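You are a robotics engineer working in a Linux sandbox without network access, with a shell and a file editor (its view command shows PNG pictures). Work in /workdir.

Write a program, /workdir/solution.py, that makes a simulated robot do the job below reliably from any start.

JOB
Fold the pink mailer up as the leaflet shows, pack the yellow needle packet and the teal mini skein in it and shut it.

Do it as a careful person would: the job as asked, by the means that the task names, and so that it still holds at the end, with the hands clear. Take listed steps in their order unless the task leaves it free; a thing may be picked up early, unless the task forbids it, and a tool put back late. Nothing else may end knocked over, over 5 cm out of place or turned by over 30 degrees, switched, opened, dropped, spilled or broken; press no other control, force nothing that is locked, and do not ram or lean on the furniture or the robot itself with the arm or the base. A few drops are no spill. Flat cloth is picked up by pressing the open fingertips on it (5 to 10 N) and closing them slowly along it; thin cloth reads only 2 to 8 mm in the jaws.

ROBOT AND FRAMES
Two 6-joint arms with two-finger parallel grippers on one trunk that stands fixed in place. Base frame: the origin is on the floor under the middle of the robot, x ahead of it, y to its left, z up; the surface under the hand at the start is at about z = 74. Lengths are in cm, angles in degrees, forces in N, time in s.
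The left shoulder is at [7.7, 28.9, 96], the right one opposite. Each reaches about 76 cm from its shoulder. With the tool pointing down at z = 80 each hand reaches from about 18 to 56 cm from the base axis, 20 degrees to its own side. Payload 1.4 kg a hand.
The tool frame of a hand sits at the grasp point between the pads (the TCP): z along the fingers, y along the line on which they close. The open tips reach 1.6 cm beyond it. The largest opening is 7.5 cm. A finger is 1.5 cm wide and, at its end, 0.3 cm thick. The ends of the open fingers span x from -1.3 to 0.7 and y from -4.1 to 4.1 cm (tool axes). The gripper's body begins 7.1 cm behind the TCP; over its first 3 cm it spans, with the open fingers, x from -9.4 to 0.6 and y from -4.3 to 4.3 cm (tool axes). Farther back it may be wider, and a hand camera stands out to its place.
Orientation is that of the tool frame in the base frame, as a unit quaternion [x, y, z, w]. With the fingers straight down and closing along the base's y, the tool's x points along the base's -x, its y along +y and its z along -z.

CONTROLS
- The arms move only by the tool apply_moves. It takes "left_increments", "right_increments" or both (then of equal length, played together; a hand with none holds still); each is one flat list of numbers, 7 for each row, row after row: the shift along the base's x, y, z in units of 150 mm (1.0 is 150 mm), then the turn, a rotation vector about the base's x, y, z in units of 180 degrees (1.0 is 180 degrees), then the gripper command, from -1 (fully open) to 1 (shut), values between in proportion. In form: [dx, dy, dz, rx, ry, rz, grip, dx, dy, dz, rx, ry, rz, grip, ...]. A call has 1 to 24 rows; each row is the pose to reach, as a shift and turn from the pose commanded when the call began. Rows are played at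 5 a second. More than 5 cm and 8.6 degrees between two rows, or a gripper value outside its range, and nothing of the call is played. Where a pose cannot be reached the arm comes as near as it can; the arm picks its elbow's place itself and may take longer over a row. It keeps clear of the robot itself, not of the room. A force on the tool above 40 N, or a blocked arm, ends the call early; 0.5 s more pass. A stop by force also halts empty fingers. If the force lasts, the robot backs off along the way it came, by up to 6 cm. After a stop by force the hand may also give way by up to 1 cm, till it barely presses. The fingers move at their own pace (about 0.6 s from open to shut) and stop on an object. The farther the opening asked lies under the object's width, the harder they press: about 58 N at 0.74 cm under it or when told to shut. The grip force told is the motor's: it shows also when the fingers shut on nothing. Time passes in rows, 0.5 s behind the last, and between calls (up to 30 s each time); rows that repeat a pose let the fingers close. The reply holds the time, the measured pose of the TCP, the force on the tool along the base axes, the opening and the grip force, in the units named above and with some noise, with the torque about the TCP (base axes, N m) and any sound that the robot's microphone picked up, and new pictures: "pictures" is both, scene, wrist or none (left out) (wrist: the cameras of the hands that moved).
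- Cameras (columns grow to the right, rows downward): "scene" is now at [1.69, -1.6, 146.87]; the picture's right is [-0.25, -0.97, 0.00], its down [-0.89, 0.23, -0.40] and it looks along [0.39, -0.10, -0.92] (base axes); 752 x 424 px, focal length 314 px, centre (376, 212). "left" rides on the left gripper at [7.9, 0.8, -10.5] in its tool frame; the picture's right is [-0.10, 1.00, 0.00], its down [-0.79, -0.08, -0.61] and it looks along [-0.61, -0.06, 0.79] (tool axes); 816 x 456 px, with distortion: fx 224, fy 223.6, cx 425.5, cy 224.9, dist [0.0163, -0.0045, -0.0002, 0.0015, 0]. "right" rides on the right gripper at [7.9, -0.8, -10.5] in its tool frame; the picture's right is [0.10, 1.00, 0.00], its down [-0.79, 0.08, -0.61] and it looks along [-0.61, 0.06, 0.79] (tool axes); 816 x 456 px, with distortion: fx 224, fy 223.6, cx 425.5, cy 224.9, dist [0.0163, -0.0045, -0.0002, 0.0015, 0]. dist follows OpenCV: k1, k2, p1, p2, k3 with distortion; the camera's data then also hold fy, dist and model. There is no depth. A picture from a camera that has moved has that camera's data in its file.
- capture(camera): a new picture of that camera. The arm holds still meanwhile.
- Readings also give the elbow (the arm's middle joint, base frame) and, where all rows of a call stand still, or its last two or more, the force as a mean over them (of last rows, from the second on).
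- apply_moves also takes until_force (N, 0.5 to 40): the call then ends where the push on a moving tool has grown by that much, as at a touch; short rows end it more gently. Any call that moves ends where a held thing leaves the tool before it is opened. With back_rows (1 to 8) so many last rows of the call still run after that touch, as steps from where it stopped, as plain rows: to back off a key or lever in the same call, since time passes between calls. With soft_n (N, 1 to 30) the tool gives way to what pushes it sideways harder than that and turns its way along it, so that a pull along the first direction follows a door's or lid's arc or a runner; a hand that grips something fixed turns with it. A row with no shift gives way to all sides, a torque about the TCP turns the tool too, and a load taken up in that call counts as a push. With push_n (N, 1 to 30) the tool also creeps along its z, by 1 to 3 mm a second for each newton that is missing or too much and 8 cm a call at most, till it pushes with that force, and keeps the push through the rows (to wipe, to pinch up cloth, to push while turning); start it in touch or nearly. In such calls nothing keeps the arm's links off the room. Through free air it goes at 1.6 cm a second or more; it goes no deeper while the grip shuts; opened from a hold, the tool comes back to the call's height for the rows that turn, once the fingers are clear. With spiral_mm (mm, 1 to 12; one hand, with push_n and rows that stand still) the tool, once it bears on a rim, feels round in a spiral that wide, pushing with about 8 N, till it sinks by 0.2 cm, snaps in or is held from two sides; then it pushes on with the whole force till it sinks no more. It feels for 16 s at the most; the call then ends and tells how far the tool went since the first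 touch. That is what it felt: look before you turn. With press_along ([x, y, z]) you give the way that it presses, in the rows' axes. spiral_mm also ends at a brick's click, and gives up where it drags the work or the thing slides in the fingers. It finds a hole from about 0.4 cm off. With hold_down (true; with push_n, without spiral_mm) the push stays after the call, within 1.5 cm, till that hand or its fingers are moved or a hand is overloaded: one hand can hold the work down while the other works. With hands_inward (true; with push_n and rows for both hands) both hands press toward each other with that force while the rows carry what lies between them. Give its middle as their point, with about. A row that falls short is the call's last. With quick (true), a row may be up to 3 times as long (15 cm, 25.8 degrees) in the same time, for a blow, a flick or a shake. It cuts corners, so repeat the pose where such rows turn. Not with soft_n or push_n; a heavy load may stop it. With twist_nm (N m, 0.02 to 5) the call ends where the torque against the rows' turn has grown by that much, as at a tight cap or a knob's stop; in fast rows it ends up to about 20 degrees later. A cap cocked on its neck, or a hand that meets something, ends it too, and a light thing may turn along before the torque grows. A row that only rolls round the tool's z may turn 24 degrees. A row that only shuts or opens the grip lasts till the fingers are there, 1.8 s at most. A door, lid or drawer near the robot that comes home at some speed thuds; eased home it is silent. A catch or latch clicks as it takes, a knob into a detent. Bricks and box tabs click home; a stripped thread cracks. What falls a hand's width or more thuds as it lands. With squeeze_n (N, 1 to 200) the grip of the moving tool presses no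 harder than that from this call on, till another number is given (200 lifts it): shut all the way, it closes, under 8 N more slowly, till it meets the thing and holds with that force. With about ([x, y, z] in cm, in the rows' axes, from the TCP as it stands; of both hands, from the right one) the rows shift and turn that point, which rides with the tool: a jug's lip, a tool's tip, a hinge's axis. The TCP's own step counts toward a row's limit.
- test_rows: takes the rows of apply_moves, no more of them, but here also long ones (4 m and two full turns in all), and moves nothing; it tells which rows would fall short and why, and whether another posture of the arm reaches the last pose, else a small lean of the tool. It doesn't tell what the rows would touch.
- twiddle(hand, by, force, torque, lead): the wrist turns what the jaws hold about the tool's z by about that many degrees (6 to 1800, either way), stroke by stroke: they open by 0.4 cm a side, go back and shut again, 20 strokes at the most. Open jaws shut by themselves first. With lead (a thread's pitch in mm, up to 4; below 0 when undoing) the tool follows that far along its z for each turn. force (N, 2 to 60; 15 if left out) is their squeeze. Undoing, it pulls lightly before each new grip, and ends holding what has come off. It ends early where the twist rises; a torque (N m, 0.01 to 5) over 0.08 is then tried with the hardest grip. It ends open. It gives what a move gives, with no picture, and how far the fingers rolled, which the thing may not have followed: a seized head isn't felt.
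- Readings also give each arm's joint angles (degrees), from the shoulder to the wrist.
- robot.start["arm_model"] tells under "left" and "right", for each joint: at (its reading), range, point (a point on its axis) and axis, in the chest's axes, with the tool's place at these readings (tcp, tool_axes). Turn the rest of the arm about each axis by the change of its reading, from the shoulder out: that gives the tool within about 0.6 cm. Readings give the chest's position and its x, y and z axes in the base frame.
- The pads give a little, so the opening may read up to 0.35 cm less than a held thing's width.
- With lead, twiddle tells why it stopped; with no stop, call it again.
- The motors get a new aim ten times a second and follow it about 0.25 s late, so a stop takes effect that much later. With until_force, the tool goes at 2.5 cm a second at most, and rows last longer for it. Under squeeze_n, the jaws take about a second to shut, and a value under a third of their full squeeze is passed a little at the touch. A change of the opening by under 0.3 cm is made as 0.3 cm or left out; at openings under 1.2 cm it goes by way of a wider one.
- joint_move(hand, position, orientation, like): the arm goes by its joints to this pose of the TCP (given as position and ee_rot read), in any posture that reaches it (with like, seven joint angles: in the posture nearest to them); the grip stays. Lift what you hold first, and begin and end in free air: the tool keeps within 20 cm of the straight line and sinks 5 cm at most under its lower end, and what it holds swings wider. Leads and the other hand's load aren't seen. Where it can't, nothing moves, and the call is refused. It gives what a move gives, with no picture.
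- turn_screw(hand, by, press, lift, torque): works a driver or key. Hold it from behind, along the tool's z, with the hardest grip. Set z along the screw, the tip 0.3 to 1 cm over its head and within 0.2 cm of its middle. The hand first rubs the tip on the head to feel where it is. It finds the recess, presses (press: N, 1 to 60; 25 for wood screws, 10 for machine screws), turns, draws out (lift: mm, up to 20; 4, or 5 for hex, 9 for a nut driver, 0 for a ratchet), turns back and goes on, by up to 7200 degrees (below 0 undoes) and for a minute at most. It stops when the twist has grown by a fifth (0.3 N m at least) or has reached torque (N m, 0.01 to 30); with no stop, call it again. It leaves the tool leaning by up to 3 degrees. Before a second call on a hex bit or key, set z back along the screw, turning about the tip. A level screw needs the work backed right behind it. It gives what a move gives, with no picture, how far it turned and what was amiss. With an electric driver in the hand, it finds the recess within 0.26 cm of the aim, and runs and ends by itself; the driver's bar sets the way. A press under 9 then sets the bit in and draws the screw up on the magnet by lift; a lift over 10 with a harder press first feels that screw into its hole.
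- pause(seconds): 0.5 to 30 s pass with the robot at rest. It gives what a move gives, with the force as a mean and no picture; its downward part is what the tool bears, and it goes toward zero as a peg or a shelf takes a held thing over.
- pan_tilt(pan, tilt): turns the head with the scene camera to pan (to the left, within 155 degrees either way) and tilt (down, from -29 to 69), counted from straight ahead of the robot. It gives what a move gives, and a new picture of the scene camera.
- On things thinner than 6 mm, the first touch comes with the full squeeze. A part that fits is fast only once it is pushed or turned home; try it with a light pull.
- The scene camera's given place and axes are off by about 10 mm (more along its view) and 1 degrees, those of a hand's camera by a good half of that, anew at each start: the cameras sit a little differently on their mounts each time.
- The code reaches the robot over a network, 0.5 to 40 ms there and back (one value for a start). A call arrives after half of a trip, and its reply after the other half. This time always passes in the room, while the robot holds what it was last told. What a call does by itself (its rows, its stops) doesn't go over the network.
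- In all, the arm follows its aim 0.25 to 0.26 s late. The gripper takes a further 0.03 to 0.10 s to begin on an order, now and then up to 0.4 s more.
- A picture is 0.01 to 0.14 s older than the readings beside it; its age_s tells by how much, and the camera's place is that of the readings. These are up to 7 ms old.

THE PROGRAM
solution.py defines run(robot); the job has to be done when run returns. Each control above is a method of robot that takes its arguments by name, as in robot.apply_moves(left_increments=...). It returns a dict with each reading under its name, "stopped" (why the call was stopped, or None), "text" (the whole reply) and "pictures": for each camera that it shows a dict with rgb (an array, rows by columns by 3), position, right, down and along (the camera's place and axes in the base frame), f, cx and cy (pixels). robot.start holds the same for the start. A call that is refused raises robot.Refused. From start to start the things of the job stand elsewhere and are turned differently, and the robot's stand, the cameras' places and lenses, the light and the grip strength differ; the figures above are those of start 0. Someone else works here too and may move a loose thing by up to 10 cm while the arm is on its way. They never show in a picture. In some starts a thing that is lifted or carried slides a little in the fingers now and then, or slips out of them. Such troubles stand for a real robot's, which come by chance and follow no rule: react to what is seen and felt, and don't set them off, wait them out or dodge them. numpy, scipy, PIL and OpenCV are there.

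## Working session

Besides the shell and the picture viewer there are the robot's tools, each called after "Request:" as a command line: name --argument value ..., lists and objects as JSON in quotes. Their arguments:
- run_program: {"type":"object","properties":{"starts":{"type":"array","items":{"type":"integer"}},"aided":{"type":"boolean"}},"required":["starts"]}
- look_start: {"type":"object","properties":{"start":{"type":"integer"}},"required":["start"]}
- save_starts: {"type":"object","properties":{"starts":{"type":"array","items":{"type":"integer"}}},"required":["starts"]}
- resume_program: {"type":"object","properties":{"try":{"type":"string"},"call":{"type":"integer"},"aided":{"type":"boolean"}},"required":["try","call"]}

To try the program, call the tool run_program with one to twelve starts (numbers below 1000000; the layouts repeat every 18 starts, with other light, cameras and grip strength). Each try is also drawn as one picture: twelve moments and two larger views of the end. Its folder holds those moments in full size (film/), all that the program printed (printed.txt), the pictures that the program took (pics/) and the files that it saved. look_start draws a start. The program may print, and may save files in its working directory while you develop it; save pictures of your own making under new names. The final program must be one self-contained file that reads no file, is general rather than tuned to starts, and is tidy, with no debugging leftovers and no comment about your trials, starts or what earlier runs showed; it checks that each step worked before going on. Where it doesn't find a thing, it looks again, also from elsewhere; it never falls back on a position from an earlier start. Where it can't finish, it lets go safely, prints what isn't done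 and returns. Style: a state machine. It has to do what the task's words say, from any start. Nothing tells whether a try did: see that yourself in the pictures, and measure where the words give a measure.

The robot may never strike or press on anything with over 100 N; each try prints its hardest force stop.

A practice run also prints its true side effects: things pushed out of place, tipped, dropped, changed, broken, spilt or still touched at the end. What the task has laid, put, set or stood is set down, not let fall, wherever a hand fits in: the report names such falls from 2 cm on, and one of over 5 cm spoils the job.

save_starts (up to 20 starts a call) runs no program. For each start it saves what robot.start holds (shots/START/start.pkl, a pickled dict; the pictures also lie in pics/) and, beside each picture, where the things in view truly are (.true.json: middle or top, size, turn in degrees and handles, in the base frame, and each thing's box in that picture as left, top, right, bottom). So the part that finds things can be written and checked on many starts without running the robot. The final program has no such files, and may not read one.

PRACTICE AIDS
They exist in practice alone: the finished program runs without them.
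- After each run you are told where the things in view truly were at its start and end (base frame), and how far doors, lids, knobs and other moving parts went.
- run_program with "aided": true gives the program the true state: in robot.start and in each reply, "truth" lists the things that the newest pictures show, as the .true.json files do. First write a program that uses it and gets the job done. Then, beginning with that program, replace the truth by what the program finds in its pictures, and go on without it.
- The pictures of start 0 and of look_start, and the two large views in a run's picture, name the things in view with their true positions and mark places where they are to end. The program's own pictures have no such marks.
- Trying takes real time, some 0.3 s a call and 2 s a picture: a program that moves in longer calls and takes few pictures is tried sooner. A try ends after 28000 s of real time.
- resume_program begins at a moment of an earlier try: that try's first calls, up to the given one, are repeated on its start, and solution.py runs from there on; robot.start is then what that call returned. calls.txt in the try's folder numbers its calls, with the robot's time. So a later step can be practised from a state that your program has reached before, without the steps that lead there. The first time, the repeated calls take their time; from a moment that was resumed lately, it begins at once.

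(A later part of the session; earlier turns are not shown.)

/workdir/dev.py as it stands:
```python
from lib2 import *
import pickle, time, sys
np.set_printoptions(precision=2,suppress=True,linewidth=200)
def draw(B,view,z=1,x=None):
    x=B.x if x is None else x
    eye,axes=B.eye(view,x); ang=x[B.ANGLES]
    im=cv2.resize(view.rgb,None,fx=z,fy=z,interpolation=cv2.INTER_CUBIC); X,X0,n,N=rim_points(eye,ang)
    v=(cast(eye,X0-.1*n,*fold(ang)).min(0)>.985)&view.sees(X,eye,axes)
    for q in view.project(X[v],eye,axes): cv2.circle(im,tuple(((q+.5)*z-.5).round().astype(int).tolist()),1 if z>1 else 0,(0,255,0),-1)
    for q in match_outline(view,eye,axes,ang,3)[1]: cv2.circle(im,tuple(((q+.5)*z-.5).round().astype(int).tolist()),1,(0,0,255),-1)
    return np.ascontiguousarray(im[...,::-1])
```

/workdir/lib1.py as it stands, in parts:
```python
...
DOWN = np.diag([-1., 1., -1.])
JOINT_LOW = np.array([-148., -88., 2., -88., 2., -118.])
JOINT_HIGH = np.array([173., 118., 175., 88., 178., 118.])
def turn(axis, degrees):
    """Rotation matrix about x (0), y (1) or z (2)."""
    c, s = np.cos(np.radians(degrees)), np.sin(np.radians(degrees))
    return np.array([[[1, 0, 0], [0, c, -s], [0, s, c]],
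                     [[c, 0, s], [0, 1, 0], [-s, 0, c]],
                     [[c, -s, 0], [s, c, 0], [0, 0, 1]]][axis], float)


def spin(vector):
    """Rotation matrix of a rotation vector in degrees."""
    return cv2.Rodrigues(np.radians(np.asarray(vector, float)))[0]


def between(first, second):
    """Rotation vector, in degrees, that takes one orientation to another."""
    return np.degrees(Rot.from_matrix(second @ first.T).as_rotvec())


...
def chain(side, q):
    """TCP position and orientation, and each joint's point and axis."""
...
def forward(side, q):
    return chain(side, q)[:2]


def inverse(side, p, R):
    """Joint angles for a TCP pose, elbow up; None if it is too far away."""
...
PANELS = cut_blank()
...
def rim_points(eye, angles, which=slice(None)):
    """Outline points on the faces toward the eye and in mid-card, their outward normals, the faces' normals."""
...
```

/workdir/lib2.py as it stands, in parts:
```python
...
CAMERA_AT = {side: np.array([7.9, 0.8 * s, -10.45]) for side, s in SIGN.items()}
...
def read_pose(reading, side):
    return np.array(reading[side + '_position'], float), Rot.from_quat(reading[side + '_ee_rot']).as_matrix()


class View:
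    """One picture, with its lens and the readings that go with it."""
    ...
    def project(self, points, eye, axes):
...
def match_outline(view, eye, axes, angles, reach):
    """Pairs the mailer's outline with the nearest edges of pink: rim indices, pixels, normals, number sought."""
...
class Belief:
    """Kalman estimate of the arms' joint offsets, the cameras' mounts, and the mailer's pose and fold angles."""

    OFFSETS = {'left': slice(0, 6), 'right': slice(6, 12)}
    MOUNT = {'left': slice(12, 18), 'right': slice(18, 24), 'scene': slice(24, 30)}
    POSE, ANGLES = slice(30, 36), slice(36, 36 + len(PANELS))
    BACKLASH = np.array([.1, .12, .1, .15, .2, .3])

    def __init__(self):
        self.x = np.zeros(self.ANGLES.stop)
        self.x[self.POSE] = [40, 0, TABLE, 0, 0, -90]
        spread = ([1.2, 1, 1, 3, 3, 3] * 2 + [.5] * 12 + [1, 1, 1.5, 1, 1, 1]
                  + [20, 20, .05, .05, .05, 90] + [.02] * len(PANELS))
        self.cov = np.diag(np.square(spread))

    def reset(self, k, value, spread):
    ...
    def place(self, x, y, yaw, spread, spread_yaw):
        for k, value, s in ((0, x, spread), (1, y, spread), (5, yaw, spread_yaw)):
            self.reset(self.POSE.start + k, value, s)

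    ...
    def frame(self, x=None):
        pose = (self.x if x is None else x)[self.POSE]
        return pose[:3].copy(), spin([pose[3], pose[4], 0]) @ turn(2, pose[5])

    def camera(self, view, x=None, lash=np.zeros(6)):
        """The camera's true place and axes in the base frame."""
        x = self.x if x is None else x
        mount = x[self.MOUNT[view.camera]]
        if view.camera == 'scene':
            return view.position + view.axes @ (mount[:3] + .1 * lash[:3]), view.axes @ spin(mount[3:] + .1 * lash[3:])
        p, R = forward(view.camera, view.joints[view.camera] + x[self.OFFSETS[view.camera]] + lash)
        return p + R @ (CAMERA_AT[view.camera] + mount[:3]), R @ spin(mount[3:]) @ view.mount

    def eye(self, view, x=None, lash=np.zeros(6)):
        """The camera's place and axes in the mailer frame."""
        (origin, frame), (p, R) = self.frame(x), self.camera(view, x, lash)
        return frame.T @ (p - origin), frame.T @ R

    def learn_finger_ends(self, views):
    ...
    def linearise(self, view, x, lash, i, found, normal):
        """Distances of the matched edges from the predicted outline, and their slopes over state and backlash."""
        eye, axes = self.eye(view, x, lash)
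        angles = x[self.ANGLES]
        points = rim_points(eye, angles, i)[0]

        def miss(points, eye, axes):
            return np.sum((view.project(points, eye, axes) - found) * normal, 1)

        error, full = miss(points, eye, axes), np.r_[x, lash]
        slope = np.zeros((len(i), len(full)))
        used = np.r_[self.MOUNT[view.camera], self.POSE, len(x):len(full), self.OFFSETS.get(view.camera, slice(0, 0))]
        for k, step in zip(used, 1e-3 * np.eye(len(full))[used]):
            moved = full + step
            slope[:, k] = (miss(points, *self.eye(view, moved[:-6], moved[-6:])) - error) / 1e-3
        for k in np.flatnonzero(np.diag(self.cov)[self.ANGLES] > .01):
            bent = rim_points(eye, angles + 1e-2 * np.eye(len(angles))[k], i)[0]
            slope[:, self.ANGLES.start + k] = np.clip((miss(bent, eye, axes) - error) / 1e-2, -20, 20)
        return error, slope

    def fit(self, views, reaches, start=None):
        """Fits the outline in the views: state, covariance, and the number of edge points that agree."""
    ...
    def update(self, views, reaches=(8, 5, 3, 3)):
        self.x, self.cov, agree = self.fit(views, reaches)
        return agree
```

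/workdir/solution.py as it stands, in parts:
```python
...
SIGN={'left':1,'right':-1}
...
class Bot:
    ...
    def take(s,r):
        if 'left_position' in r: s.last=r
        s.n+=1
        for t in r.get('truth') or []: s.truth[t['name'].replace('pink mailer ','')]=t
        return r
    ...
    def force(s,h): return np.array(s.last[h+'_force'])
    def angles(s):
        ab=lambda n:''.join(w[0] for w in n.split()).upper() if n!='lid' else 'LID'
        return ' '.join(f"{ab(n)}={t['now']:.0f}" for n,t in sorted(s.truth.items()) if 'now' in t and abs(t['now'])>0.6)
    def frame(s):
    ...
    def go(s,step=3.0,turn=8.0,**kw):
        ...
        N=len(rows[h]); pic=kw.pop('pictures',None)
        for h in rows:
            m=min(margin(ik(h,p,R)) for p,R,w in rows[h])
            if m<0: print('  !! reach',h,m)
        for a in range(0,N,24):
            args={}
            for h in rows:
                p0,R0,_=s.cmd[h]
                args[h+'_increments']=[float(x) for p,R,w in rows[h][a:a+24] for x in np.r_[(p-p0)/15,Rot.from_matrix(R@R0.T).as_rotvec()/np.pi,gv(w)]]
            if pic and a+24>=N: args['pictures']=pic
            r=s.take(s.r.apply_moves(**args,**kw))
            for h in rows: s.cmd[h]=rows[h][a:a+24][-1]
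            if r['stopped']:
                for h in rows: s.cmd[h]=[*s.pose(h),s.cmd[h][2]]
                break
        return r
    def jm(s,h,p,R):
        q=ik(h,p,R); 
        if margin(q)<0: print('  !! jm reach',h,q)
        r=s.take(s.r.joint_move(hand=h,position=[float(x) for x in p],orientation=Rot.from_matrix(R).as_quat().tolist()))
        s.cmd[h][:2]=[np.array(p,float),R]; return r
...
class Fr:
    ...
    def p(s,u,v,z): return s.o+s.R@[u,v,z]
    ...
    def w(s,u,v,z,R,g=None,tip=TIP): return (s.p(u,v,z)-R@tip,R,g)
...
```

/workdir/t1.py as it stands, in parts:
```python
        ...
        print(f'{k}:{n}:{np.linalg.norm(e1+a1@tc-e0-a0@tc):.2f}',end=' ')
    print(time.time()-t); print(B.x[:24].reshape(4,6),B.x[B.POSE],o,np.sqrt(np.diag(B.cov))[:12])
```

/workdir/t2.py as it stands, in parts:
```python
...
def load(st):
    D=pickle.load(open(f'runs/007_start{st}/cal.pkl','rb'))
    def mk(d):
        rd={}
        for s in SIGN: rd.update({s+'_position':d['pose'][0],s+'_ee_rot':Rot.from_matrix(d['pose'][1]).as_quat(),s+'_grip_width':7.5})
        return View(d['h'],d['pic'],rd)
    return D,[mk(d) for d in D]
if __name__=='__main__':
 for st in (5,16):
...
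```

View /workdir/v/a.png

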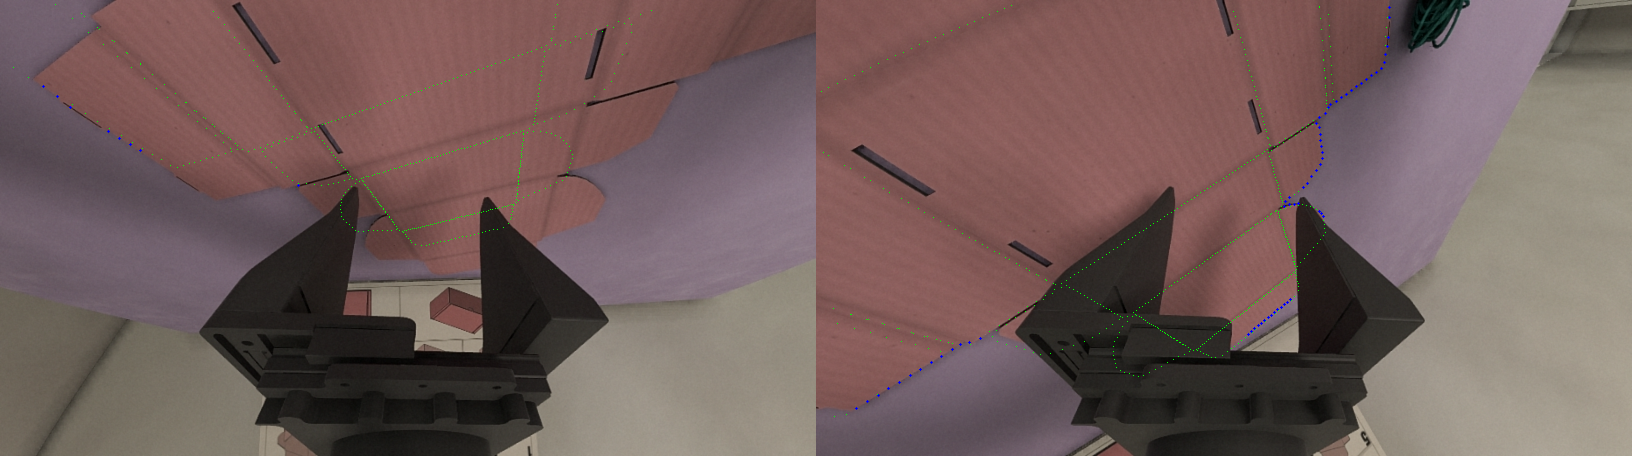

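```bash
cd /workdir; cat > t3.py <<'E'
from t2 import *
for st in (5,16):
    D,V=load(st); B=Belief(); o,R=D[0]['frame']
    B.place(o[0],o[1],np.degrees(np.arctan2(R[1,0],R[0,0])),1.5,1.5)
    B.learn_finger_ends(V[:5]); B.learn_finger_ends(V[16:21]); B0=copy.deepcopy(B)
    for k in [0,17,1,18,2,19,3,20]: B.update([V[k]],(30,20,12,8,5,3,3))
    if st==5: print(D[24]['q'],V[24].joints['right'],D[24]['pose'][0],D[24]['cmd'][0],D[24]['pic']['age_s'],np.array(D[24]['pic']['position'])-B.camera(V[24])[0])
    for h in SIGN:
        L=[]
        for v,d in zip(V,D):
            if v.camera!=h: continue
            B2=copy.deepcopy(B); B2.cov[:24,:24]+=np.eye(24)*.5; B2.BACKLASH=np.ones(6)*.001; n=B2.update([v],(12,8,5,3,3)); e=B2.eye(v); i,f,nr,_=match_outline(v,*e,np.zeros(17),3)
            if len(i)>100: L.append((v,rim_points(e[0],np.zeros(17),i)[0],f,nr,d))
        for mode in (0,1,2):
            def res(p):
                o_=[]; m=B.x[B.MOUNT[h]]+p[9:15]
                for j,(v,X,f,nr,d) in enumerate(L):
                    pp,RR=forward(h,v.joints[h]+p[:6]+p[21+6*j:27+6*j]+(mode>1)*p[15:21]*np.sign(v.joints[h]-d['qprev'])); pp=pp+p[6:9]*(mode>0)
                    e=R.T@(pp+RR@(CAMERA_AT[h]+m[:3])-o),R.T@RR@spin(m[3:])@v.mount
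                    o_.append(((v.project(X,*e)-f)*nr).sum(1)/1.2); o_.append(p[21+6*j:27+6*j]/B.BACKLASH)
                return np.r_[np.concatenate(o_),p[:6]/3,p[6:9]/2,p[9:12]/.1,p[12:15]/.3,p[15:21]]
            r=least_squares(res,np.zeros(21+6*len(L)),loss='soft_l1',max_nfev=8); print(st,h,mode,round(r.cost),r.x[:6],r.x[6:9],r.x[9:15],r.x[15:21],'lash',r.x[21:].reshape(-1,6).std(0))
E
time python3 t3.py
```

```text
[ 41.2  72.7  18.2  67.3 101.1  49.1] [ 41.2   72.23  19.14  66.81 101.06  49.15] [49.71  8.37 85.79] [49.17  8.1  85.24] 0.017 [-1.68  1.76  0.3 ]
5 left 0 430 [ 0.45 -0.68  1.7  -2.27  0.76  0.36] [ 0.  0. -0.] [-0.04 -0.07 -0.21 -0.14  0.03 -0.09] [-0. -0. -0. -0. -0. -0.] lash [0.18 0.25 0.1  0.14 0.22 0.37]
5 left 1 212 [-0.46  0.05  0.53 -2.22  0.59 -0.19] [-0.89 -0.29  0.27] [-0.11 -0.01  0.04 -0.14  0.32  0.05] [ 0. -0. -0.  0.  0.  0.] lash [0.13 0.17 0.05 0.17 0.14 0.34]
5 left 2 240 [-0.45 -0.04 -0.07 -1.46  0.54 -0.14] [-0.9  -0.29 -0.1 ] [-0.07 -0.01 -0.01 -0.18  0.17  0.09] [-0.07  0.01  0.01 -0.21 -0.1  -0.21] lash [0.1  0.16 0.04 0.13 0.16 0.23]
5 right 0 1092 [-1.88  1.67 -0.2   2.53 -1.62  0.15] [ 0. -0.  0.] [-0.75  0.   -0.18 -0.35  0.42  0.14] [-0.  0.  0. -0. -0. -0.] lash [0.43 0.25 0.16 0.22 0.17 0.34]
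5 right 1 606 [-0.73  1.21  1.17  1.99 -1.31  0.59] [ 1.44 -0.28  0.55] [-0.32  0.14 -0.14 -0.4   0.31  0.56] [0. 0. 0. 0. 0. 0.] lash [0.23 0.19 0.07 0.13 0.09 0.19]
5 right 2 1699 [-0.69  1.16  1.1   1.59 -0.9   0.69] [ 0.91 -0.31  0.39] [-0.31  0.15 -0.12 -0.41  0.36  0.66] [-0.15 -0.33 -0.14 -0.1  -0.08 -0.42] lash [0.11 0.14 0.08 0.08 0.08 0.11]
16 left 0 399 [-0.3   0.27  0.11  0.43 -0.16 -1.45] [-0.  0. -0.] [-0.23  0.27  0.04  0.01  0.27  1.36] [-0. -0.  0.  0. -0. -0.] lash [0.13 0.09 0.06 0.08 0.08 0.17]
16 left 1 297 [ 0.2   0.29  0.31  0.32 -0.02 -1.22] [0.42 0.25 0.09] [-0.1   0.24 -0.03 -0.01  0.19  1.15] [ 0.  0. -0.  0. -0. -0.] lash [0.11 0.09 0.05 0.08 0.08 0.16]
16 left 2 318 [ 0.25  0.3   0.28  0.3  -0.02 -1.18] [0.44 0.28 0.09] [-0.08  0.23 -0.01 -0.05  0.19  1.12] [-0.06 -0.06 -0.04 -0.07 -0.05 -0.23] lash [0.08 0.07 0.04 0.06 0.07 0.09]
16 right 0 862 [-0.09 -0.22  0.09 -1.3  -1.45  0.39] [0. 0. 0.] [ 0.49  0.21 -0.44 -0.05 -0.85  0.32] [-0. -0. -0. -0.  0. -0.] lash [0.13 0.18 0.11 0.13 0.12 0.12]
16 right 1 681 [-0.26 -0.4  -0.49 -1.05 -1.3   0.38] [-0.65  0.03 -0.39] [ 0.25  0.04 -0.32 -0.27 -0.59  0.36] [ 0. -0.  0. -0. -0. -0.] lash [0.09 0.14 0.11 0.11 0.09 0.07]
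16 right 2 503 [-0.29 -0.45 -0.53 -1.05 -1.37  0.37] [-0.73 -0.05 -0.37] [ 0.25  0.   -0.19 -0.34 -0.61  0.35] [-0.09  0.15  0.18 -0.11 -0.19 -0.18] lash [0.09 0.15 0.07 0.09 0.09 0.07]
real	0m26.538s
user	0m35.101s
sys	0m0.571s
```

```bash
cd /workdir; python3 - <<'E'
s=open('lib2.py').read()
s=s.replace("""    POSE, ANGLES = slice(30, 36), slice(36, 36 + len(PANELS))
""","""    SHIFT = {'left': slice(30, 33), 'right': slice(33, 36)}
    POSE, ANGLES = slice(36, 42), slice(42, 42 + len(PANELS))
""")
s=s.replace("""                  + [20, 20, .05, .05, .05, 90] + [.02] * len(PANELS))
        self.cov = np.diag(np.square(spread))
""","""                  + [.5] * 6 + [20, 20, .05, .05, .05, 90] + [.02] * len(PANELS))
        link = np.eye(len(self.x))
        for side, s in SIGN.items():
            p, _, points, axes = chain(side, inverse(side, np.array([35, 10 * s, 85.]), DOWN))
            link[self.SHIFT[side], self.OFFSETS[side]] = -np.radians(np.cross(axes, p - points)).T
        self.cov = link @ np.diag(np.square(spread)) @ link.T
""")
s=s.replace("""        return p + R @ (CAMERA_AT[view.camera] + mount[:3]), R @ spin(mount[3:]) @ view.mount
""","""        p = p + x[self.SHIFT[view.camera]]
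        return p + R @ (CAMERA_AT[view.camera] + mount[:3]), R @ spin(mount[3:]) @ view.mount
""")
s=s.replace("""        used = np.r_[self.MOUNT[view.camera], self.POSE, len(x):len(full), self.OFFSETS.get(view.camera, slice(0, 0))]
""","""        used = np.r_[self.MOUNT[view.camera], self.POSE, len(x):len(full)]
        if view.camera in SIGN:
            used = np.r_[used, self.OFFSETS[view.camera], self.SHIFT[view.camera]]
""")
open('lib2.py','w').write(s)
E
sed -i 's/print(B.x\[:24\].reshape(4,6),/print(B.x[:24].reshape(4,6),B.x[30:36],/' t1.py; cat >> t1.py <<'E'
    if st==5:
        v=V[24]; best=[]
        for k in range(30):
            B2=copy.deepcopy(B); B2.cov[:12,:12]+=np.eye(12)*25; B2.BACKLASH=np.ones(6)*.001; x0=B.x.copy(); x0[6:12]+=np.random.randn(6)*3
            x,_,n=B2.fit([v],(40,30,20,12,8,5,3,3),x0); best.append((n,k,x))
        n,k,x=max(best); print(n,(x-B.x)[6:12],B.eye(v,x)[0]-B.eye(v)[0],between(B.eye(v)[1],B.eye(v,x)[1]))
E
python3 t1.py; sed -n 48,56p runs/007_start5/calls.txt
```

```text
0:174:1.49 17:195:1.57 1:182:0.19 18:140:0.58 2:160:0.60 19:126:0.21 3:94:0.31 20:155:0.26 4:173:0.18 16:165:0.46 5:128:0.14 22:51:0.45 6:127:0.10 23:213:0.29 7:222:0.19 24:1:0.49 8:112:0.14 25:201:0.16 9:178:0.10 26:105:0.27 10:216:0.06 27:100:0.27 11:163:0.25 28:47:0.17 12:135:0.23 29:177:0.19 13:168:0.22 30:128:0.12 14:114:0.16 31:166:0.12 5.37558650970459
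[[-0.71 -0.02  0.51 -1.98  0.49 -0.18]
 [-0.16  0.39  0.2   4.27 -1.45  1.75]
 [ 0.06 -0.15  0.41 -0.12 -0.11  0.05]
 [-0.76  0.15  0.36 -0.99 -0.2  -0.38]] [-0.82  0.11  0.16  2.01  0.09 -0.27] [ 42.82   7.08  74.    -0.03   0.05 -78.65] [42.8  6.5 74. ] [0.69 0.18 0.2  0.19 0.09 0.31 0.69 0.23 0.27 0.22 0.1  0.31]
68 [-0.22  1.54  3.63  1.25  0.91  1.71] [ 0.57 -0.83 -2.59] [-5.08 -3.44 -2.08]
0:169:0.93 17:141:0.91 1:160:0.36 18:190:0.15 2:165:0.10 19:137:0.19 3:155:0.16 20:128:0.25 4:117:0.14 16:174:0.27 5:114:0.11 22:195:0.07 6:154:0.15 23:203:0.09 7:207:0.20 24:177:0.24 8:150:0.14 25:160:0.16 9:128:0.11 26:173:0.08 10:101:0.42 27:148:0.16 11:179:0.21 28:199:0.14 12:156:0.20 29:193:0.20 13:140:0.23 30:195:0.10 14:103:0.34 31:135:0.15 5.660046577453613
[[-0.69  0.3   0.32  0.34 -0.29 -2.85]
 [-0.24 -0.1  -0.27 -2.27 -2.28  0.6 ]
 [ 0.03  0.57 -0.46 -0.14 -0.25  0.29]
 [-0.15 -0.44 -0.09 -0.27  0.16  0.42]] [ 0.18 -0.76  0.1  -0.67 -1.07  0.02] [ 44.57 -11.26  74.     0.02   0.01 -81.66] [ 44.3 -10.8  74. ] [0.69 0.25 0.23 0.16 0.11 0.31 0.69 0.21 0.29 0.24 0.11 0.33]
48 85.6 s capture
49 89.0 s apply_moves
50 89.0 s capture
51 91.1 s apply_moves
52 91.2 s capture
53 94.3 s apply_moves
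54 94.3 s capture
55 97.9 s apply_moves
56 97.9 s capture
```

```bash
cd /workdir; cat > t4.py <<'E'
from t2 import *
for st,h in ((5,'right'),(16,'right')):
    D,V=load(st); B=Belief(); o,R=D[0]['frame']
    B.place(o[0],o[1],np.degrees(np.arctan2(R[1,0],R[0,0])),.05,.3)
    B.learn_finger_ends(V[:5]); B.learn_finger_ends(V[16:21]); 
    for k in [0,17,1,18,2,19,3,20,4,21,23,25]: B.update([V[k]],(30,20,12,8,5,3,3))
    print(B.x[6:12],B.x[33:36])
    for k,(v,d) in enumerate(zip(V,D)):
        if v.camera!=h or (st==16 and k%2): continue
        best=[]
        for j in range(40 if (k,st)==(24,5) else 4):
            B2=copy.deepcopy(B); B2.cov[:12,:12]+=np.eye(12)*9; B2.BACKLASH=np.ones(6)*.001; x0=B.x.copy(); x0[6:12]+=np.random.randn(6)*(j>0)*(1+j/15)
            x,_,n=B2.fit([v],(40,30,20,12,8,5,3,3),x0); best.append((n,j,x))
        n,j,x=max(best); p,Rt=forward(h,v.joints[h]+x[6:12]); p0,R0=forward(h,v.joints[h])
        print(k,n,v.joints[h].round(),'dq',(x-B.x)[6:12].round(1),'tcp err',p+x[33:36]-p0,'read-cmd',(v.joints[h]-inverse(h,*d['cmd'])).round(1))
E
python3 t4.py
```

```text
[-0.22 -0.35  0.42  4.52 -1.34  1.99] [ 2.   -0.29 -0.61]
16 204 [ 22.  58.  51.  63.  50. -82.] dq [-0.4 -0.6  1.3 -0.3 -0.1 -0.1] tcp err [-0.13 -1.24 -0.48] read-cmd [ 0.1 -1.1  1.6 -0.4  1.4  1.3]
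17 221 [ 25.  17. 122.   8.  66.  11.] dq [-0.6 -0.1  0.   0.1 -0.6 -0.6] tcp err [ 0.2  -1.04 -0.9 ] read-cmd [-0.1  0.6 -0.4  1.9 -0.9 -1.9]
18 158 [ 39.  31. 110.   7.  61.  14.] dq [-0.5 -0.2  0.1  0.5 -0.3 -0.4] tcp err [ 0.45 -1.6  -0.8 ] read-cmd [-0.  -0.4  0.3  1.5  1.1 -0.6]
19 131 [31. 37. 80. 49. 87. 80.] dq [-0.2 -0.4  0.7 -0.8 -0.4 -0.6] tcp err [ 0.32 -1.12 -0.67] read-cmd [ 0.  -0.5  0.5 -0.8 -0.8 -1.5]
20 159 [ 36.  20. 107.  41.  93.  75.] dq [-0.4 -0.  -0.1  0.  -0.3 -0.3] tcp err [ 0.42 -1.34 -0.67] read-cmd [-0.1  0.3 -0.3  1.9 -0.8  0.5]
21 139 [ 31.  52.  71.  42.  47. -74.] dq [-0.1 -0.  -0.   0.4  0.1  0.1] tcp err [ 0.11 -1.31 -0.6 ] read-cmd [ 0.1 -0.5  0.5  0.1  1.3  2. ]
22 122 [ 62.  47.  74.  36. 108. -11.] dq [-0.1  0.5 -0.2  0.2 -0.6 -0.4] tcp err [ 0.74 -1.92 -1.42] read-cmd [-0.1  0.3 -0.3  0.8 -1.7 -1.6]
23 214 [ 54.  23. 117.   4. 106.  53.] dq [ 0.1  0.1  0.1  0.1 -0.1 -0.5] tcp err [ 0.57 -1.65 -1.62] read-cmd [-0.1  0.4 -0.6  2.1  0.3 -1.4]
24 72 [ 41.  72.  19.  67. 101.  49.] dq [-0.8  2.   2.6  2.  -0.2  1.4] tcp err [-0.79 -3.15 -4.16] read-cmd [-0.1 -1.1  1.3 -1.9  0.4  0.5]
25 202 [ 30.  15. 119.  18.  66.  -7.] dq [-0.4  0.  -0.1  0.3 -0.4 -0.2] tcp err [ 0.09 -1.13 -0.83] read-cmd [ 0.3  0.8 -0.7  2.   1.3  1.3]
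26 106 [ 48.  61.  47.  57.  71. -68.] dq [-0.2  0.4 -0.1  0.3 -0.1 -0.3] tcp err [ 0.41 -1.91 -1.09] read-cmd [ 0.2 -1.1  1.9 -1.7 -0.3  0.7]
27 114 [37. 43. 97. -2. 85. 87.] dq [-0.2 -0.2  0.7 -0.3 -0.4 -0.8] tcp err [ 0.48 -1.34 -1.7 ] read-cmd [ 0.1  0.2  0.1  1.1 -0.6 -1.8]
28 67 [37. 67. 47. 43. 69. 54.] dq [ 0.1 -1.   2.1 -1.   0.8  0.4] tcp err [ 0.32 -1.37 -0.77] read-cmd [ 0.  -0.3  0.2 -1.   1.   1.1]
29 183 [52. 40. 78. 43. 95. 87.] dq [ 0.1  0.8 -0.8  0.5  0.1 -0.2] tcp err [ 0.69 -1.57 -1.29] read-cmd [ 0.1  0.5 -0.2  1.4 -1.1 -1.3]
30 127 [ 40.  45.  99.  -9.  85. -75.] dq [-0.1 -0.  -0.   0.5 -0.2 -0.2] tcp err [ 0.44 -1.29 -1.98] read-cmd [ 0.3 -0.5 -0.   1.3  1.1  1.7]
31 176 [ 34.  14. 128.  -8.  87.  32.] dq [-0.2 -0.3  0.6 -0.5 -0.6 -0.8] tcp err [ 0.23 -1.12 -1.58] read-cmd [ 0.2  0.2  0.   0.9 -0.3 -1.2]
[-0.67 -0.3  -0.5  -1.85 -2.17  0.68] [-1.13 -0.32 -0.22]
16 186 [  9.  23. 103.  29.  63. -60.] dq [-0.3  0.1 -0.1  0.2 -0.2  0.2] tcp err [-0.2  -0.24  0.65] read-cmd [-0.1 -1.   0.8  1.4  1.1  0.9]
18 190 [  7.  25. 109.  21.  64. -44.] dq [ 0.   0.1 -0.1  0.  -0.1  0.2] tcp err [-0.08  0.01  0.67] read-cmd [ 0.1  0.  -0.4  1.2  0.9  1.3]
20 131 [ 56.  41.  89.  44. 124. -27.] dq [ 0.1  0.3 -0.1  0.1 -0.   0. ] tcp err [-0.74  0.54 -0.44] read-cmd [-0.  -0.3  0.1  0.9 -1.2  0.8]
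22 198 [ 13.  -8. 146.   9.  75. -59.] dq [-0.2 -0.  -0.2  0.2 -0.6 -0.5] tcp err [-0.16  0.21  0.71] read-cmd [ 0.4 -0.3 -0.5  2.  -0.1 -0.8]
24 176 [14. 35. 88. 57. 89. 30.] dq [-0.1  0.  -0.3 -0.1  0.1 -0.4] tcp err [0.16 0.12 0.24] read-cmd [-0.2  0.  -0.1 -0.6 -0.5 -1.5]
26 176 [ -1.  21. 132.  -0.  53.  21.] dq [ 0.  -0.1 -0.3  0.7 -0.  -0.9] tcp err [-0.2  -0.28  0.79] read-cmd [ 0.2 -0.2 -0.2  1.5  0.8 -1.6]
28 201 [ 12.  35.  77.  64.  84. -45.] dq [-0.  -0.1  0.3 -0.6 -0.5 -0.3] tcp err [-0.05  0.2   0.07] read-cmd [ 0.1 -0.1 -0.2 -0.4 -0.8 -1.2]
30 197 [  5.  21. 110.  24.  62. -59.] dq [ 0.   0.   0.  -0.1 -0.3  0.1] tcp err [-0.14  0.01  0.73] read-cmd [ 0.1 -0.2  0.5 -0.7 -0.5  1.1]
```

```bash
cd /workdir; cat > t5.py <<'E'
from t2 import *
D,V=load(5); v=V[24]; o,R=D[0]['frame']
X=np.array([(9,6.1,.29),(-9,6.1,.29),(8.2,12.3,.29),(-8.2,12.3,.29),(22.4,-5.3,.29),(22.4,5.3,.29)]); q=np.array([(345,172),(590,103),(385,217),(560,176),(37,78),(215,198.)])
e=R.T@(v.position-o),R.T@v.axes
r=least_squares(lambda p:(v.project(X,e[0]+p[:3],spin(p[3:])@e[1])-q).ravel(),np.zeros(6)); print(r.x,r.fun,e[0])
for k in (23,24,25): print(D[k]['pic']['age_s'],D[k]['pose'][0],D[k]['pic']['position'],V[k].mount.ravel())
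E
python3 t5.py
```

```text
[  1.62   0.82  -2.83 -10.22  -4.05  -2.59] [-0.16 -0.76 -0.36 -0.44  0.77 -1.62  0.27  1.68  0.03  0.08 -0.31  1.01] [-2.46 -4.19 18.15]
0.03 [33.47  5.53 84.06] [21.08  3.04 87.62] [ 0.09 -0.79 -0.61  1.    0.07  0.06 -0.   -0.61  0.79]
0.017 [49.71  8.37 85.79] [38.22  8.12 92.15] [ 0.1  -0.79 -0.61  1.    0.08  0.06  0.   -0.61  0.79]
0.025 [35.35 -5.77 86.54] [ 28.81 -16.42  90.66] [ 0.1  -0.79 -0.61  1.    0.08  0.06 -0.   -0.61  0.79]
```

```bash
cd /workdir
cat > lib3.py <<'E'
from lib2 import *

# ---------------------------------------------------------------- moving

TIP = np.array([0.1, 0., 1.6])
FRICTION = np.array([.08, .3, .3, 1.05, .85, 1.3])
STIFFNESS = np.array([80., 80., 80., 10., 10., 10.])


class Pose:
    """A true pose of the TCP in the base frame, the opening, and the force that the tips shall exert."""

    def __init__(self, p, R, width=None, force=None):
        self.p, self.R, self.width = np.array(p, float), R, width
        self.force = np.zeros(3) if force is None else np.array(force, float)

    def toward(self, other, part):
        return Pose(self.p + part * (other.p - self.p), spin(part * between(self.R, other.R)) @ self.R,
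                    self.width + part * (other.width - self.width), self.force + part * (other.force - self.force))

    def moved(self, shift=(0, 0, 0), width=None, force=None):
        return Pose(self.p + shift, self.R, width, force)


class Arm:
    """What one arm was last told, and how its joints' friction is being made up for."""

    def __init__(self, side, reading):
        self.sent = read_pose(reading, side)
        self.joints = inverse(side, *self.sent)
        self.lead, self.trim = np.zeros(6), np.zeros(6)
        self.aim = Pose(*self.sent, reading[side + '_grip_width'])


class Rig:
    """The robot, driven in true poses: readings and commands pass through the belief's calibration."""

    def __init__(self, robot):
        self.robot, self.reading, self.belief = robot, robot.start, Belief()
        self.arms = {side: Arm(side, robot.start) for side in SIGN}

    def call(self, control, **arguments):
        reply = getattr(self.robot, control)(**arguments)
        if 'left_position' in reply:
            self.reading = reply
        return reply

    def view(self, camera):
        reply = self.call('capture', camera=camera)
        return View(camera, reply['pictures'][camera], self.reading)

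    def joints_read(self, side):
        q = inverse(side, *read_pose(self.reading, side))
        return np.delete(self.reading[side + '_joint angles'], 2) if q is None else q

    def joints_for(self, side, pose):
        q = inverse(side, pose.p - self.belief.x[Belief.SHIFT[side]], pose.R)
        return None if q is None else q - self.belief.x[Belief.OFFSETS[side]]

    def pose_at(self, side, q):
        p, R = forward(side, q + self.belief.x[Belief.OFFSETS[side]])
        return Pose(p + self.belief.x[Belief.SHIFT[side]], R)

    def pose(self, side):
        return self.pose_at(side, self.joints_read(side))

    def command(self, side, pose):
        """The pose to send so that the arm gets to this true pose in spite of friction, and exerts its force."""
        arm, q = self.arms[side], self.joints_for(side, pose)
        if q is None:
            raise Trouble(f'the {side} arm cannot reach {np.round(pose.p)}')
        arm.lead = np.clip(arm.lead + 8 * (q - arm.joints), -FRICTION, FRICTION)
        arm.joints, arm.aim = q, pose
        p, R, points, axes = chain(side, q)
        torque = np.cross(axes, p + R @ TIP - points) @ pose.force / 100
        q = q + arm.lead + arm.trim + np.degrees(torque / STIFFNESS)
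        return forward(side, np.clip(q, JOINT_LOW + .5, JOINT_HIGH - .5))

    def move(self, step=3., **paths):
        """Plays the hands' lists of poses together, at so many cm a row."""
        paths = {side: path if isinstance(path, list) else [path] for side, path in paths.items()}
        rows = []
        for k in range(max(map(len, paths.values()))):
            legs, count = {}, 1
            for side, path in paths.items():
                start, goal = self.arms[side].aim, path[min(k, len(path) - 1)]
                goal = Pose(goal.p, goal.R, start.width if goal.width is None else goal.width, goal.force)
                legs[side] = start, goal
                count = max(count, np.linalg.norm(goal.p - start.p) / step, np.linalg.norm(goal.force - start.force) / 3,
                            np.linalg.norm(between(start.R, goal.R)) / min(7., 6. * step),
                            abs(goal.width - start.width) / (2 * step))
            count = int(np.ceil(count - 1e-6))
            for j in range(1, count + 1):
                poses = {side: start.toward(goal, j / count) for side, (start, goal) in legs.items()}
                rows.append({side: Pose(*self.command(side, pose), pose.width) for side, pose in poses.items()})
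        return self.play(rows)

    def play(self, rows):
        last = {side: Pose(*self.arms[side].sent, row.width) for side, row in rows[0].items()}
        short = []
        for row in rows:
            count = int(max(max(np.linalg.norm(row[s].p - last[s].p) / 4.8,
                                np.linalg.norm(between(last[s].R, row[s].R)) / 8.4) for s in row)) + 1
            short += [{s: last[s].toward(row[s], j / count) for s in row} for j in range(1, count + 1)]
            last = row
        for first in range(0, len(short), 24):
            batch, arguments = short[first:first + 24], {}
            for side in last:
                p, R = self.arms[side].sent
                arguments[side + '_increments'] = [
                    float(value) for row in batch for value in
                    (*(row[side].p - p) / 15, *between(R, row[side].R) / 180, np.clip(1 - row[side].width / 3.75, -1, 1))]
                self.arms[side].sent = batch[-1][side].p, batch[-1][side].R
            if self.call('apply_moves', **arguments)['stopped']:
                for side in last:
                    self.forget_command(side)
                return False
        return True

    def forget_command(self, side):
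        """Takes up the arm where it stands, after a move that ended early."""
        arm, width = self.arms[side], self.arms[side].aim.width
        arm.sent, arm.joints, arm.aim = read_pose(self.reading, side), self.joints_read(side), self.pose(side)
        arm.lead, arm.aim.width = np.zeros(6), width

    def miss(self, side):
        now, aim = self.pose(side), self.arms[side].aim
        return now.p + now.R @ TIP - aim.p - aim.R @ TIP

    def settle(self, *sides, within=0.1):
        """Nudges free hands until their tips are where they were sent."""
        for _ in range(4):
            off = [side for side in sides if np.linalg.norm(self.miss(side)) > within]
            if not off:
                return
            for side in off:
                arm = self.arms[side]
                error = arm.joints - self.joints_read(side)
                lead = np.clip(arm.lead + np.where(abs(error) > .15 * FRICTION + .05, 8 * error, 0), -FRICTION, FRICTION)
                arm.trim = np.clip(arm.trim + np.where(abs(lead - arm.lead) < .1 * FRICTION, .7 * error, 0), -1.5, 1.5)
                arm.lead = lead
            self.move(**{side: self.arms[side].aim for side in off})


class Trouble(Exception):
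    """A step of the job cannot be done as planned."""

E
cat > dev2.py <<'E'
from dev import *
from lib3 import *
class DevRig(Rig):
    def __init__(s,robot):
        super().__init__(robot); s.n=0; s.truth={}; s.note(robot.start); s.logq=[]
    def note(s,r):
        for t in r.get('truth') or []: s.truth[t['name'].replace('pink mailer ','')]=t
    def call(s,control,**a):
        r=super().call(control,**a); s.n+=1; s.note(r)
        if r.get('stopped'): print('   STOP',s.n,r['stopped'][:150])
        for l in r['text'].split('\n'):
            if any(w in l for w in ('sound','click','thud','heard','short','crack')): print('   SAYS',s.n,l[:200])
        if control=='apply_moves':
            for h in SIGN:
                if h+'_increments' in a: s.logq.append((s.n,h,inverse(h,*s.arms[h].sent),s.joints_read(h),s.arms[h].joints,s.arms[h].lead.copy(),np.array(r[h+'_force']),np.array(r[h+'_wrist_torque']),s.arms[h].aim.force))
        return r
    def angles(s):
        ab=lambda n:''.join(w[0] for w in n.split()).upper() if n!='lid' else 'LID'
        return ' '.join(f"{ab(n)}={t['now']:.0f}" for n,t in sorted(s.truth.items()) if 'now' in t and abs(t['now'])>0.6)
    def at(s,h,u,v,z,R,w=None,tip=TIP,f=(0,0,0)):
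        o,F=s.belief.frame(); return Pose(o+F@[u,v,z]-F@R@tip,F@R,w,F@np.array(f,float))
    def tip(s,h,tip=TIP):
        o,F=s.belief.frame(); P=s.pose(h); return F.T@(P.p+P.R@tip-o)
    def lg(s,tag,tl=TIP,tr=TIP):
        F=s.belief.frame()[1]; m=s.truth.get('pink mailer',{})
        print(s.n,tag,'L',s.tip('left',tl),(F.T@s.reading['left_force']).round().astype(int),'R',s.tip('right',tr),(F.T@s.reading['right_force']).round().astype(int),m.get('centre'),m.get('tilt'),s.angles())
    def save(s):
        r=s.robot; s.robot=None; rd=s.reading; s.reading=None
        pickle.dump(dict(x=s.belief.x,cov=s.belief.cov,n=s.n,truth=s.truth,logq=s.logq,arms={h:(a.sent,a.joints,a.lead,a.trim,(a.aim.p,a.aim.R,a.aim.width,a.aim.force)) for h,a in s.arms.items()}),open(f'ck{s.n}.pkl','wb')); s.robot=r; s.reading=rd; print('saved',s.n)
    def load(s,path):
        d=pickle.load(open(path,'rb')); s.belief.x,s.belief.cov,s.n=d['x'],d['cov'],d['n']; s.truth={**d['truth'],**s.truth}
        for h,t in d['arms'].items():
            a=s.arms[h]; a.sent,a.joints,a.lead,a.trim=t[:4]; a.aim=Pose(*t[4])
def lean(yaw=0,tu=0,tv=0):
    "in the mailer frame: yaw about own axis (0: camera toward the front), then tips lean toward +u, +v"
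    return turn(0,tv)@turn(1,-tu)@turn(2,90+yaw)@DOWN
def devcal(g):
    m=g.truth['pink mailer']; B=g.belief; B.place(*m['centre'][:2],m['yaw'],.5,1)
    for h,s in SIGN.items():
        p=[30.,35.*s,100.]; g.call('joint_move',hand=h,position=p,orientation=[0,1,0,0]); a=g.arms[h]; a.sent=(np.array(p),DOWN); a.joints=inverse(h,*a.sent); a.aim=Pose(p,DOWN,7.5)
    V={h:[] for h in SIGN}
    for h,s in SIGN.items():
        for u,v,z,yaw,tu,tv in ((-6,2,14,-20,0,-15),(-2,2,7,-80,15,0),(-4,4,6,-40,35,10),(-4,0,8,10,30,-10),(-2,4,6,0,-10,20)):
            g.move(**{h:g.at(h,s*u,v,z,lean(s*yaw,s*tu,tv),7.5)}); V[h].append(g.view(h))
        g.move(**{h:g.at(h,-20*s,-5,16,lean(-20*s,10*s,10))})
    for h in SIGN: B.learn_finger_ends(V[h])
    import copy; B0=copy.deepcopy(B); order=[V[h][k] for k in range(5) for h in SIGN]
    print([B.update([v],(30,20,12,8,5,3,3)) for v in order]); B.x,B.cov,n=B0.fit(order,(8,5,3,3),B.x); print(n,B.x[:12],B.x[B.POSE])
E
cat > mk.py <<'E'
import sys,re
src=''
for f in sys.argv[1:]:
    t=open(f).read()
    t=t.split("if __name__=='__main__'")[0]
    t=re.sub(r'^from (dev\w*|lib\w*) import \*\n','',t,flags=re.M)
    src+=t
open('solution.py','w').write(src)
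E
cat > x.sh <<'E'
python3 mk.py lib1.py lib2.py lib3.py dev.py dev2.py "$@" && python3 -m py_compile solution.py
E
cat > e5.py <<'E'
def run(robot):
    g=DevRig(robot); devcal(g); g.view('scene'); g.save()
    RL=lean(0,15); RR=lean(0,-15); W=4; T=np.array([0.1,-W/2,1.6]); lg=lambda t:g.lg(t,TIP,T)
    g.move(left=g.at('left',-2,0,4,RL,0),right=g.at('right',23.4,0,4,RR,W,T)); lg('over')
    g.move(step=.7,left=g.at('left',-2,0,.5,RL,0),right=g.at('right',23.4,0,.5,RR,W,T)); lg('near')
    g.settle('left','right'); lg('settled')
    for f in (3,6,9): g.move(step=.5,left=g.at('left',-2,0,.25,RL,0,f=(0,0,-f))); lg('hold')
    g.move(step=.3,right=g.at('right',23.4,0,.05,RR,W,T)); lg('down')
    g.move(step=.3,right=g.at('right',22.4,0,.05,RR,W,T)); lg('edge')
    for f in (2,4): g.move(step=.3,right=g.at('right',22.4,0,.05,RR,W,T,f=(-f,0,0))); lg('push')
    g.view('right');g.view('scene')
    for a,f in ((2,4),(5,3),(10,2),(20,1),(30,0),(45,0)):
        r=13.05-max(a-10,0)/20
        g.move(step=.5,right=g.at('right',9.33+r*np.cos(np.radians(a)),0,.05+r*np.sin(np.radians(a)),RR,W,T,f=(-f,0,0))); lg(f'a{a}')
    g.view('scene')
    for a in (35,25,15,10,5):
        r=11
        g.move(step=.5,right=g.at('right',9.33+r*np.cos(np.radians(a)),0,.05+r*np.sin(np.radians(a)),RR,W,T)); lg(f'a{a}')
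    g.save()
E
sh x.sh e5.py
```

```text
(no output)
```

Request:
run_program --starts '[5]' --aided true

```text
start 5: the program crashed; ended at 2 s after 2 calls; force stops 0; side effects: none; picture: runs/008_start5/film.png
truly, at the start (base frame, cm): pink mailer middle [42.8, 6.5, 74.1], turned -79.0 degrees; yellow needle packet middle [42.2, -33.4, 74.8], turned -81.0 degrees; pink mailer inside top [43.2, 6.5, 74.3], turned -79.0 degrees; teal mini skein middle [39.0, 33.6, 75.7], turned -26.0 degrees; pink mailer left front ear middle [31.9, 16.2, 74.1], turned to -0.0 degrees (shut 90.0, open 0.0); pink mailer left wall top middle [39.8, 22.2, 74.1], turned to 0.0 degrees (shut 90.0, open 0.0); pink mailer left outer wall middle [40.5, 18.8, 74.1], turned to -0.0 degrees (shut 90.0, open 0.0); pink mailer left inner wall middle [39.2, 25.5, 74.1], turned to 0.0 degrees (shut 90.0, open 0.0); pink mailer left back ear middle [49.4, 19.6, 74.1], turned to 0.0 degrees (shut 90.0, open 0.0); pink mailer front wall middle [34.0, 4.8, 74.1], turned to 0.0 degrees (shut 90.0, open 0.0); pink mailer back wall middle [51.7, 8.2, 74.1], turned to -0.0 degrees (shut 90.0, open 0.0); pink mailer left lid wing middle [58.6, 20.2, 74.1], turned to 0.0 degrees (shut 90.0, open 0.0); pink mailer right front ear middle [36.2, -6.6, 74.1], turned to -0.0 degrees (shut 90.0, open 0.0); pink mailer right outer wall middle [45.2, -5.8, 74.1], turned to -0.0 degrees (shut 90.0, open 0.0); pink mailer lid middle [60.5, 9.8, 74.1], turned to -0.0 degrees (shut 90.0, open 0.0); pink mailer right back ear middle [53.8, -3.3, 74.1], turned to 0.0 degrees (shut 90.0, open 0.0)
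truly, at the end (base frame, cm): pink mailer middle [42.8, 6.5, 74.1], turned -79.0 degrees; yellow needle packet middle [42.2, -33.4, 74.8], turned -81.0 degrees; pink mailer inside top [43.2, 6.5, 74.3], turned -79.0 degrees; teal mini skein middle [39.0, 33.6, 75.7], turned -26.0 degrees; pink mailer left inner wall middle [39.2, 25.5, 74.1], turned to 0.0 degrees (shut 90.0, open 0.0); pink mailer left wall top middle [39.8, 22.2, 74.1], turned to 0.0 degrees (shut 90.0, open 0.0); pink mailer left front ear middle [31.9, 16.2, 74.1], turned to -0.0 degrees (shut 90.0, open 0.0); pink mailer left outer wall middle [40.5, 18.8, 74.1], turned to -0.0 degrees (shut 90.0, open 0.0); pink mailer left back ear middle [49.4, 19.6, 74.1], turned to 0.0 degrees (shut 90.0, open 0.0); pink mailer right inner wall middle [46.5, -12.6, 74.1], turned to 0.0 degrees (shut 90.0, open 0.0); pink mailer right front ear middle [36.2, -6.6, 74.1], turned to -0.0 degrees (shut 90.0, open 0.0); pink mailer right wall top middle [45.8, -9.2, 74.1], turned to 0.0 degrees (shut 90.0, open 0.0); pink mailer front wall middle [34.0, 4.8, 74.1], turned to 0.0 degrees (shut 90.0, open 0.0); pink mailer left lid wing middle [58.6, 20.2, 74.1], turned to 0.0 degrees (shut 90.0, open 0.0); pink mailer right outer wall middle [45.2, -5.8, 74.1], turned to -0.0 degrees (shut 90.0, open 0.0); pink mailer back wall middle [51.7, 8.2, 74.1], turned to -0.0 degrees (shut 90.0, open 0.0)
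truly, parts that move: pink mailer left front ear turns from 90 (shut) to 0 (open) degrees: -0 at the start, -0 to -0 on the way, -0 at the end; pink mailer left wall top turns from 90 (shut) to 0 (open) degrees: 0 at the start, 0 to 0 on the way, 0 at the end; pink mailer left outer wall turns from 90 (shut) to 0 (open) degrees: -0 at the start, -0 to -0 on the way, -0 at the end; pink mailer left inner wall turns from 90 (shut) to 0 (open) degrees: 0 at the start, 0 to 0 on the way, 0 at the end; pink mailer left back ear turns from 90 (shut) to 0 (open) degrees: 0 at the start, 0 to 0 on the way, 0 at the end; pink mailer front wall turns from 90 (shut) to 0 (open) degrees: 0 at the start, 0 to 0 on the way, 0 at the end; pink mailer back wall turns from 90 (shut) to 0 (open) degrees: -0 at the start, -0 to -0 on the way, -0 at the end; pink mailer left lid wing turns from 90 (shut) to 0 (open) degrees: 0 at the start, 0 to 0 on the way, 0 at the end
Traceback (most recent call last):
  File "solution.py", line 609, in run
    g=DevRig(robot); devcal(g); g.view('scene'); g.save()
                     ~~~~~~^^^
  File "solution.py", line 603, in devcal
    g.move(**{h:g.at(h,s*u,v,z,lean(s*yaw,s*tu,tv),7.5)}); V[h].append(g.view(h))
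    ~~~~~~^^^^^^^^^^^^^^^^^^^^^^^^^^^^^^^^^^^^^^^^^^^^^^^
  File "solution.py", line 499, in move
    rows.append({side: Pose(*self.command(side, pose), pose.width) for side, pose in poses.items()})
                             ~~~~~~~~~~~~^^^^^^^^^^^^
  File "solution.py", line 475, in command
    raise Trouble(f'the {side} arm cannot reach {np.round(pose.p)}')
<run_path>.Trouble: the left arm cannot reach [44. 13. 90.]
```

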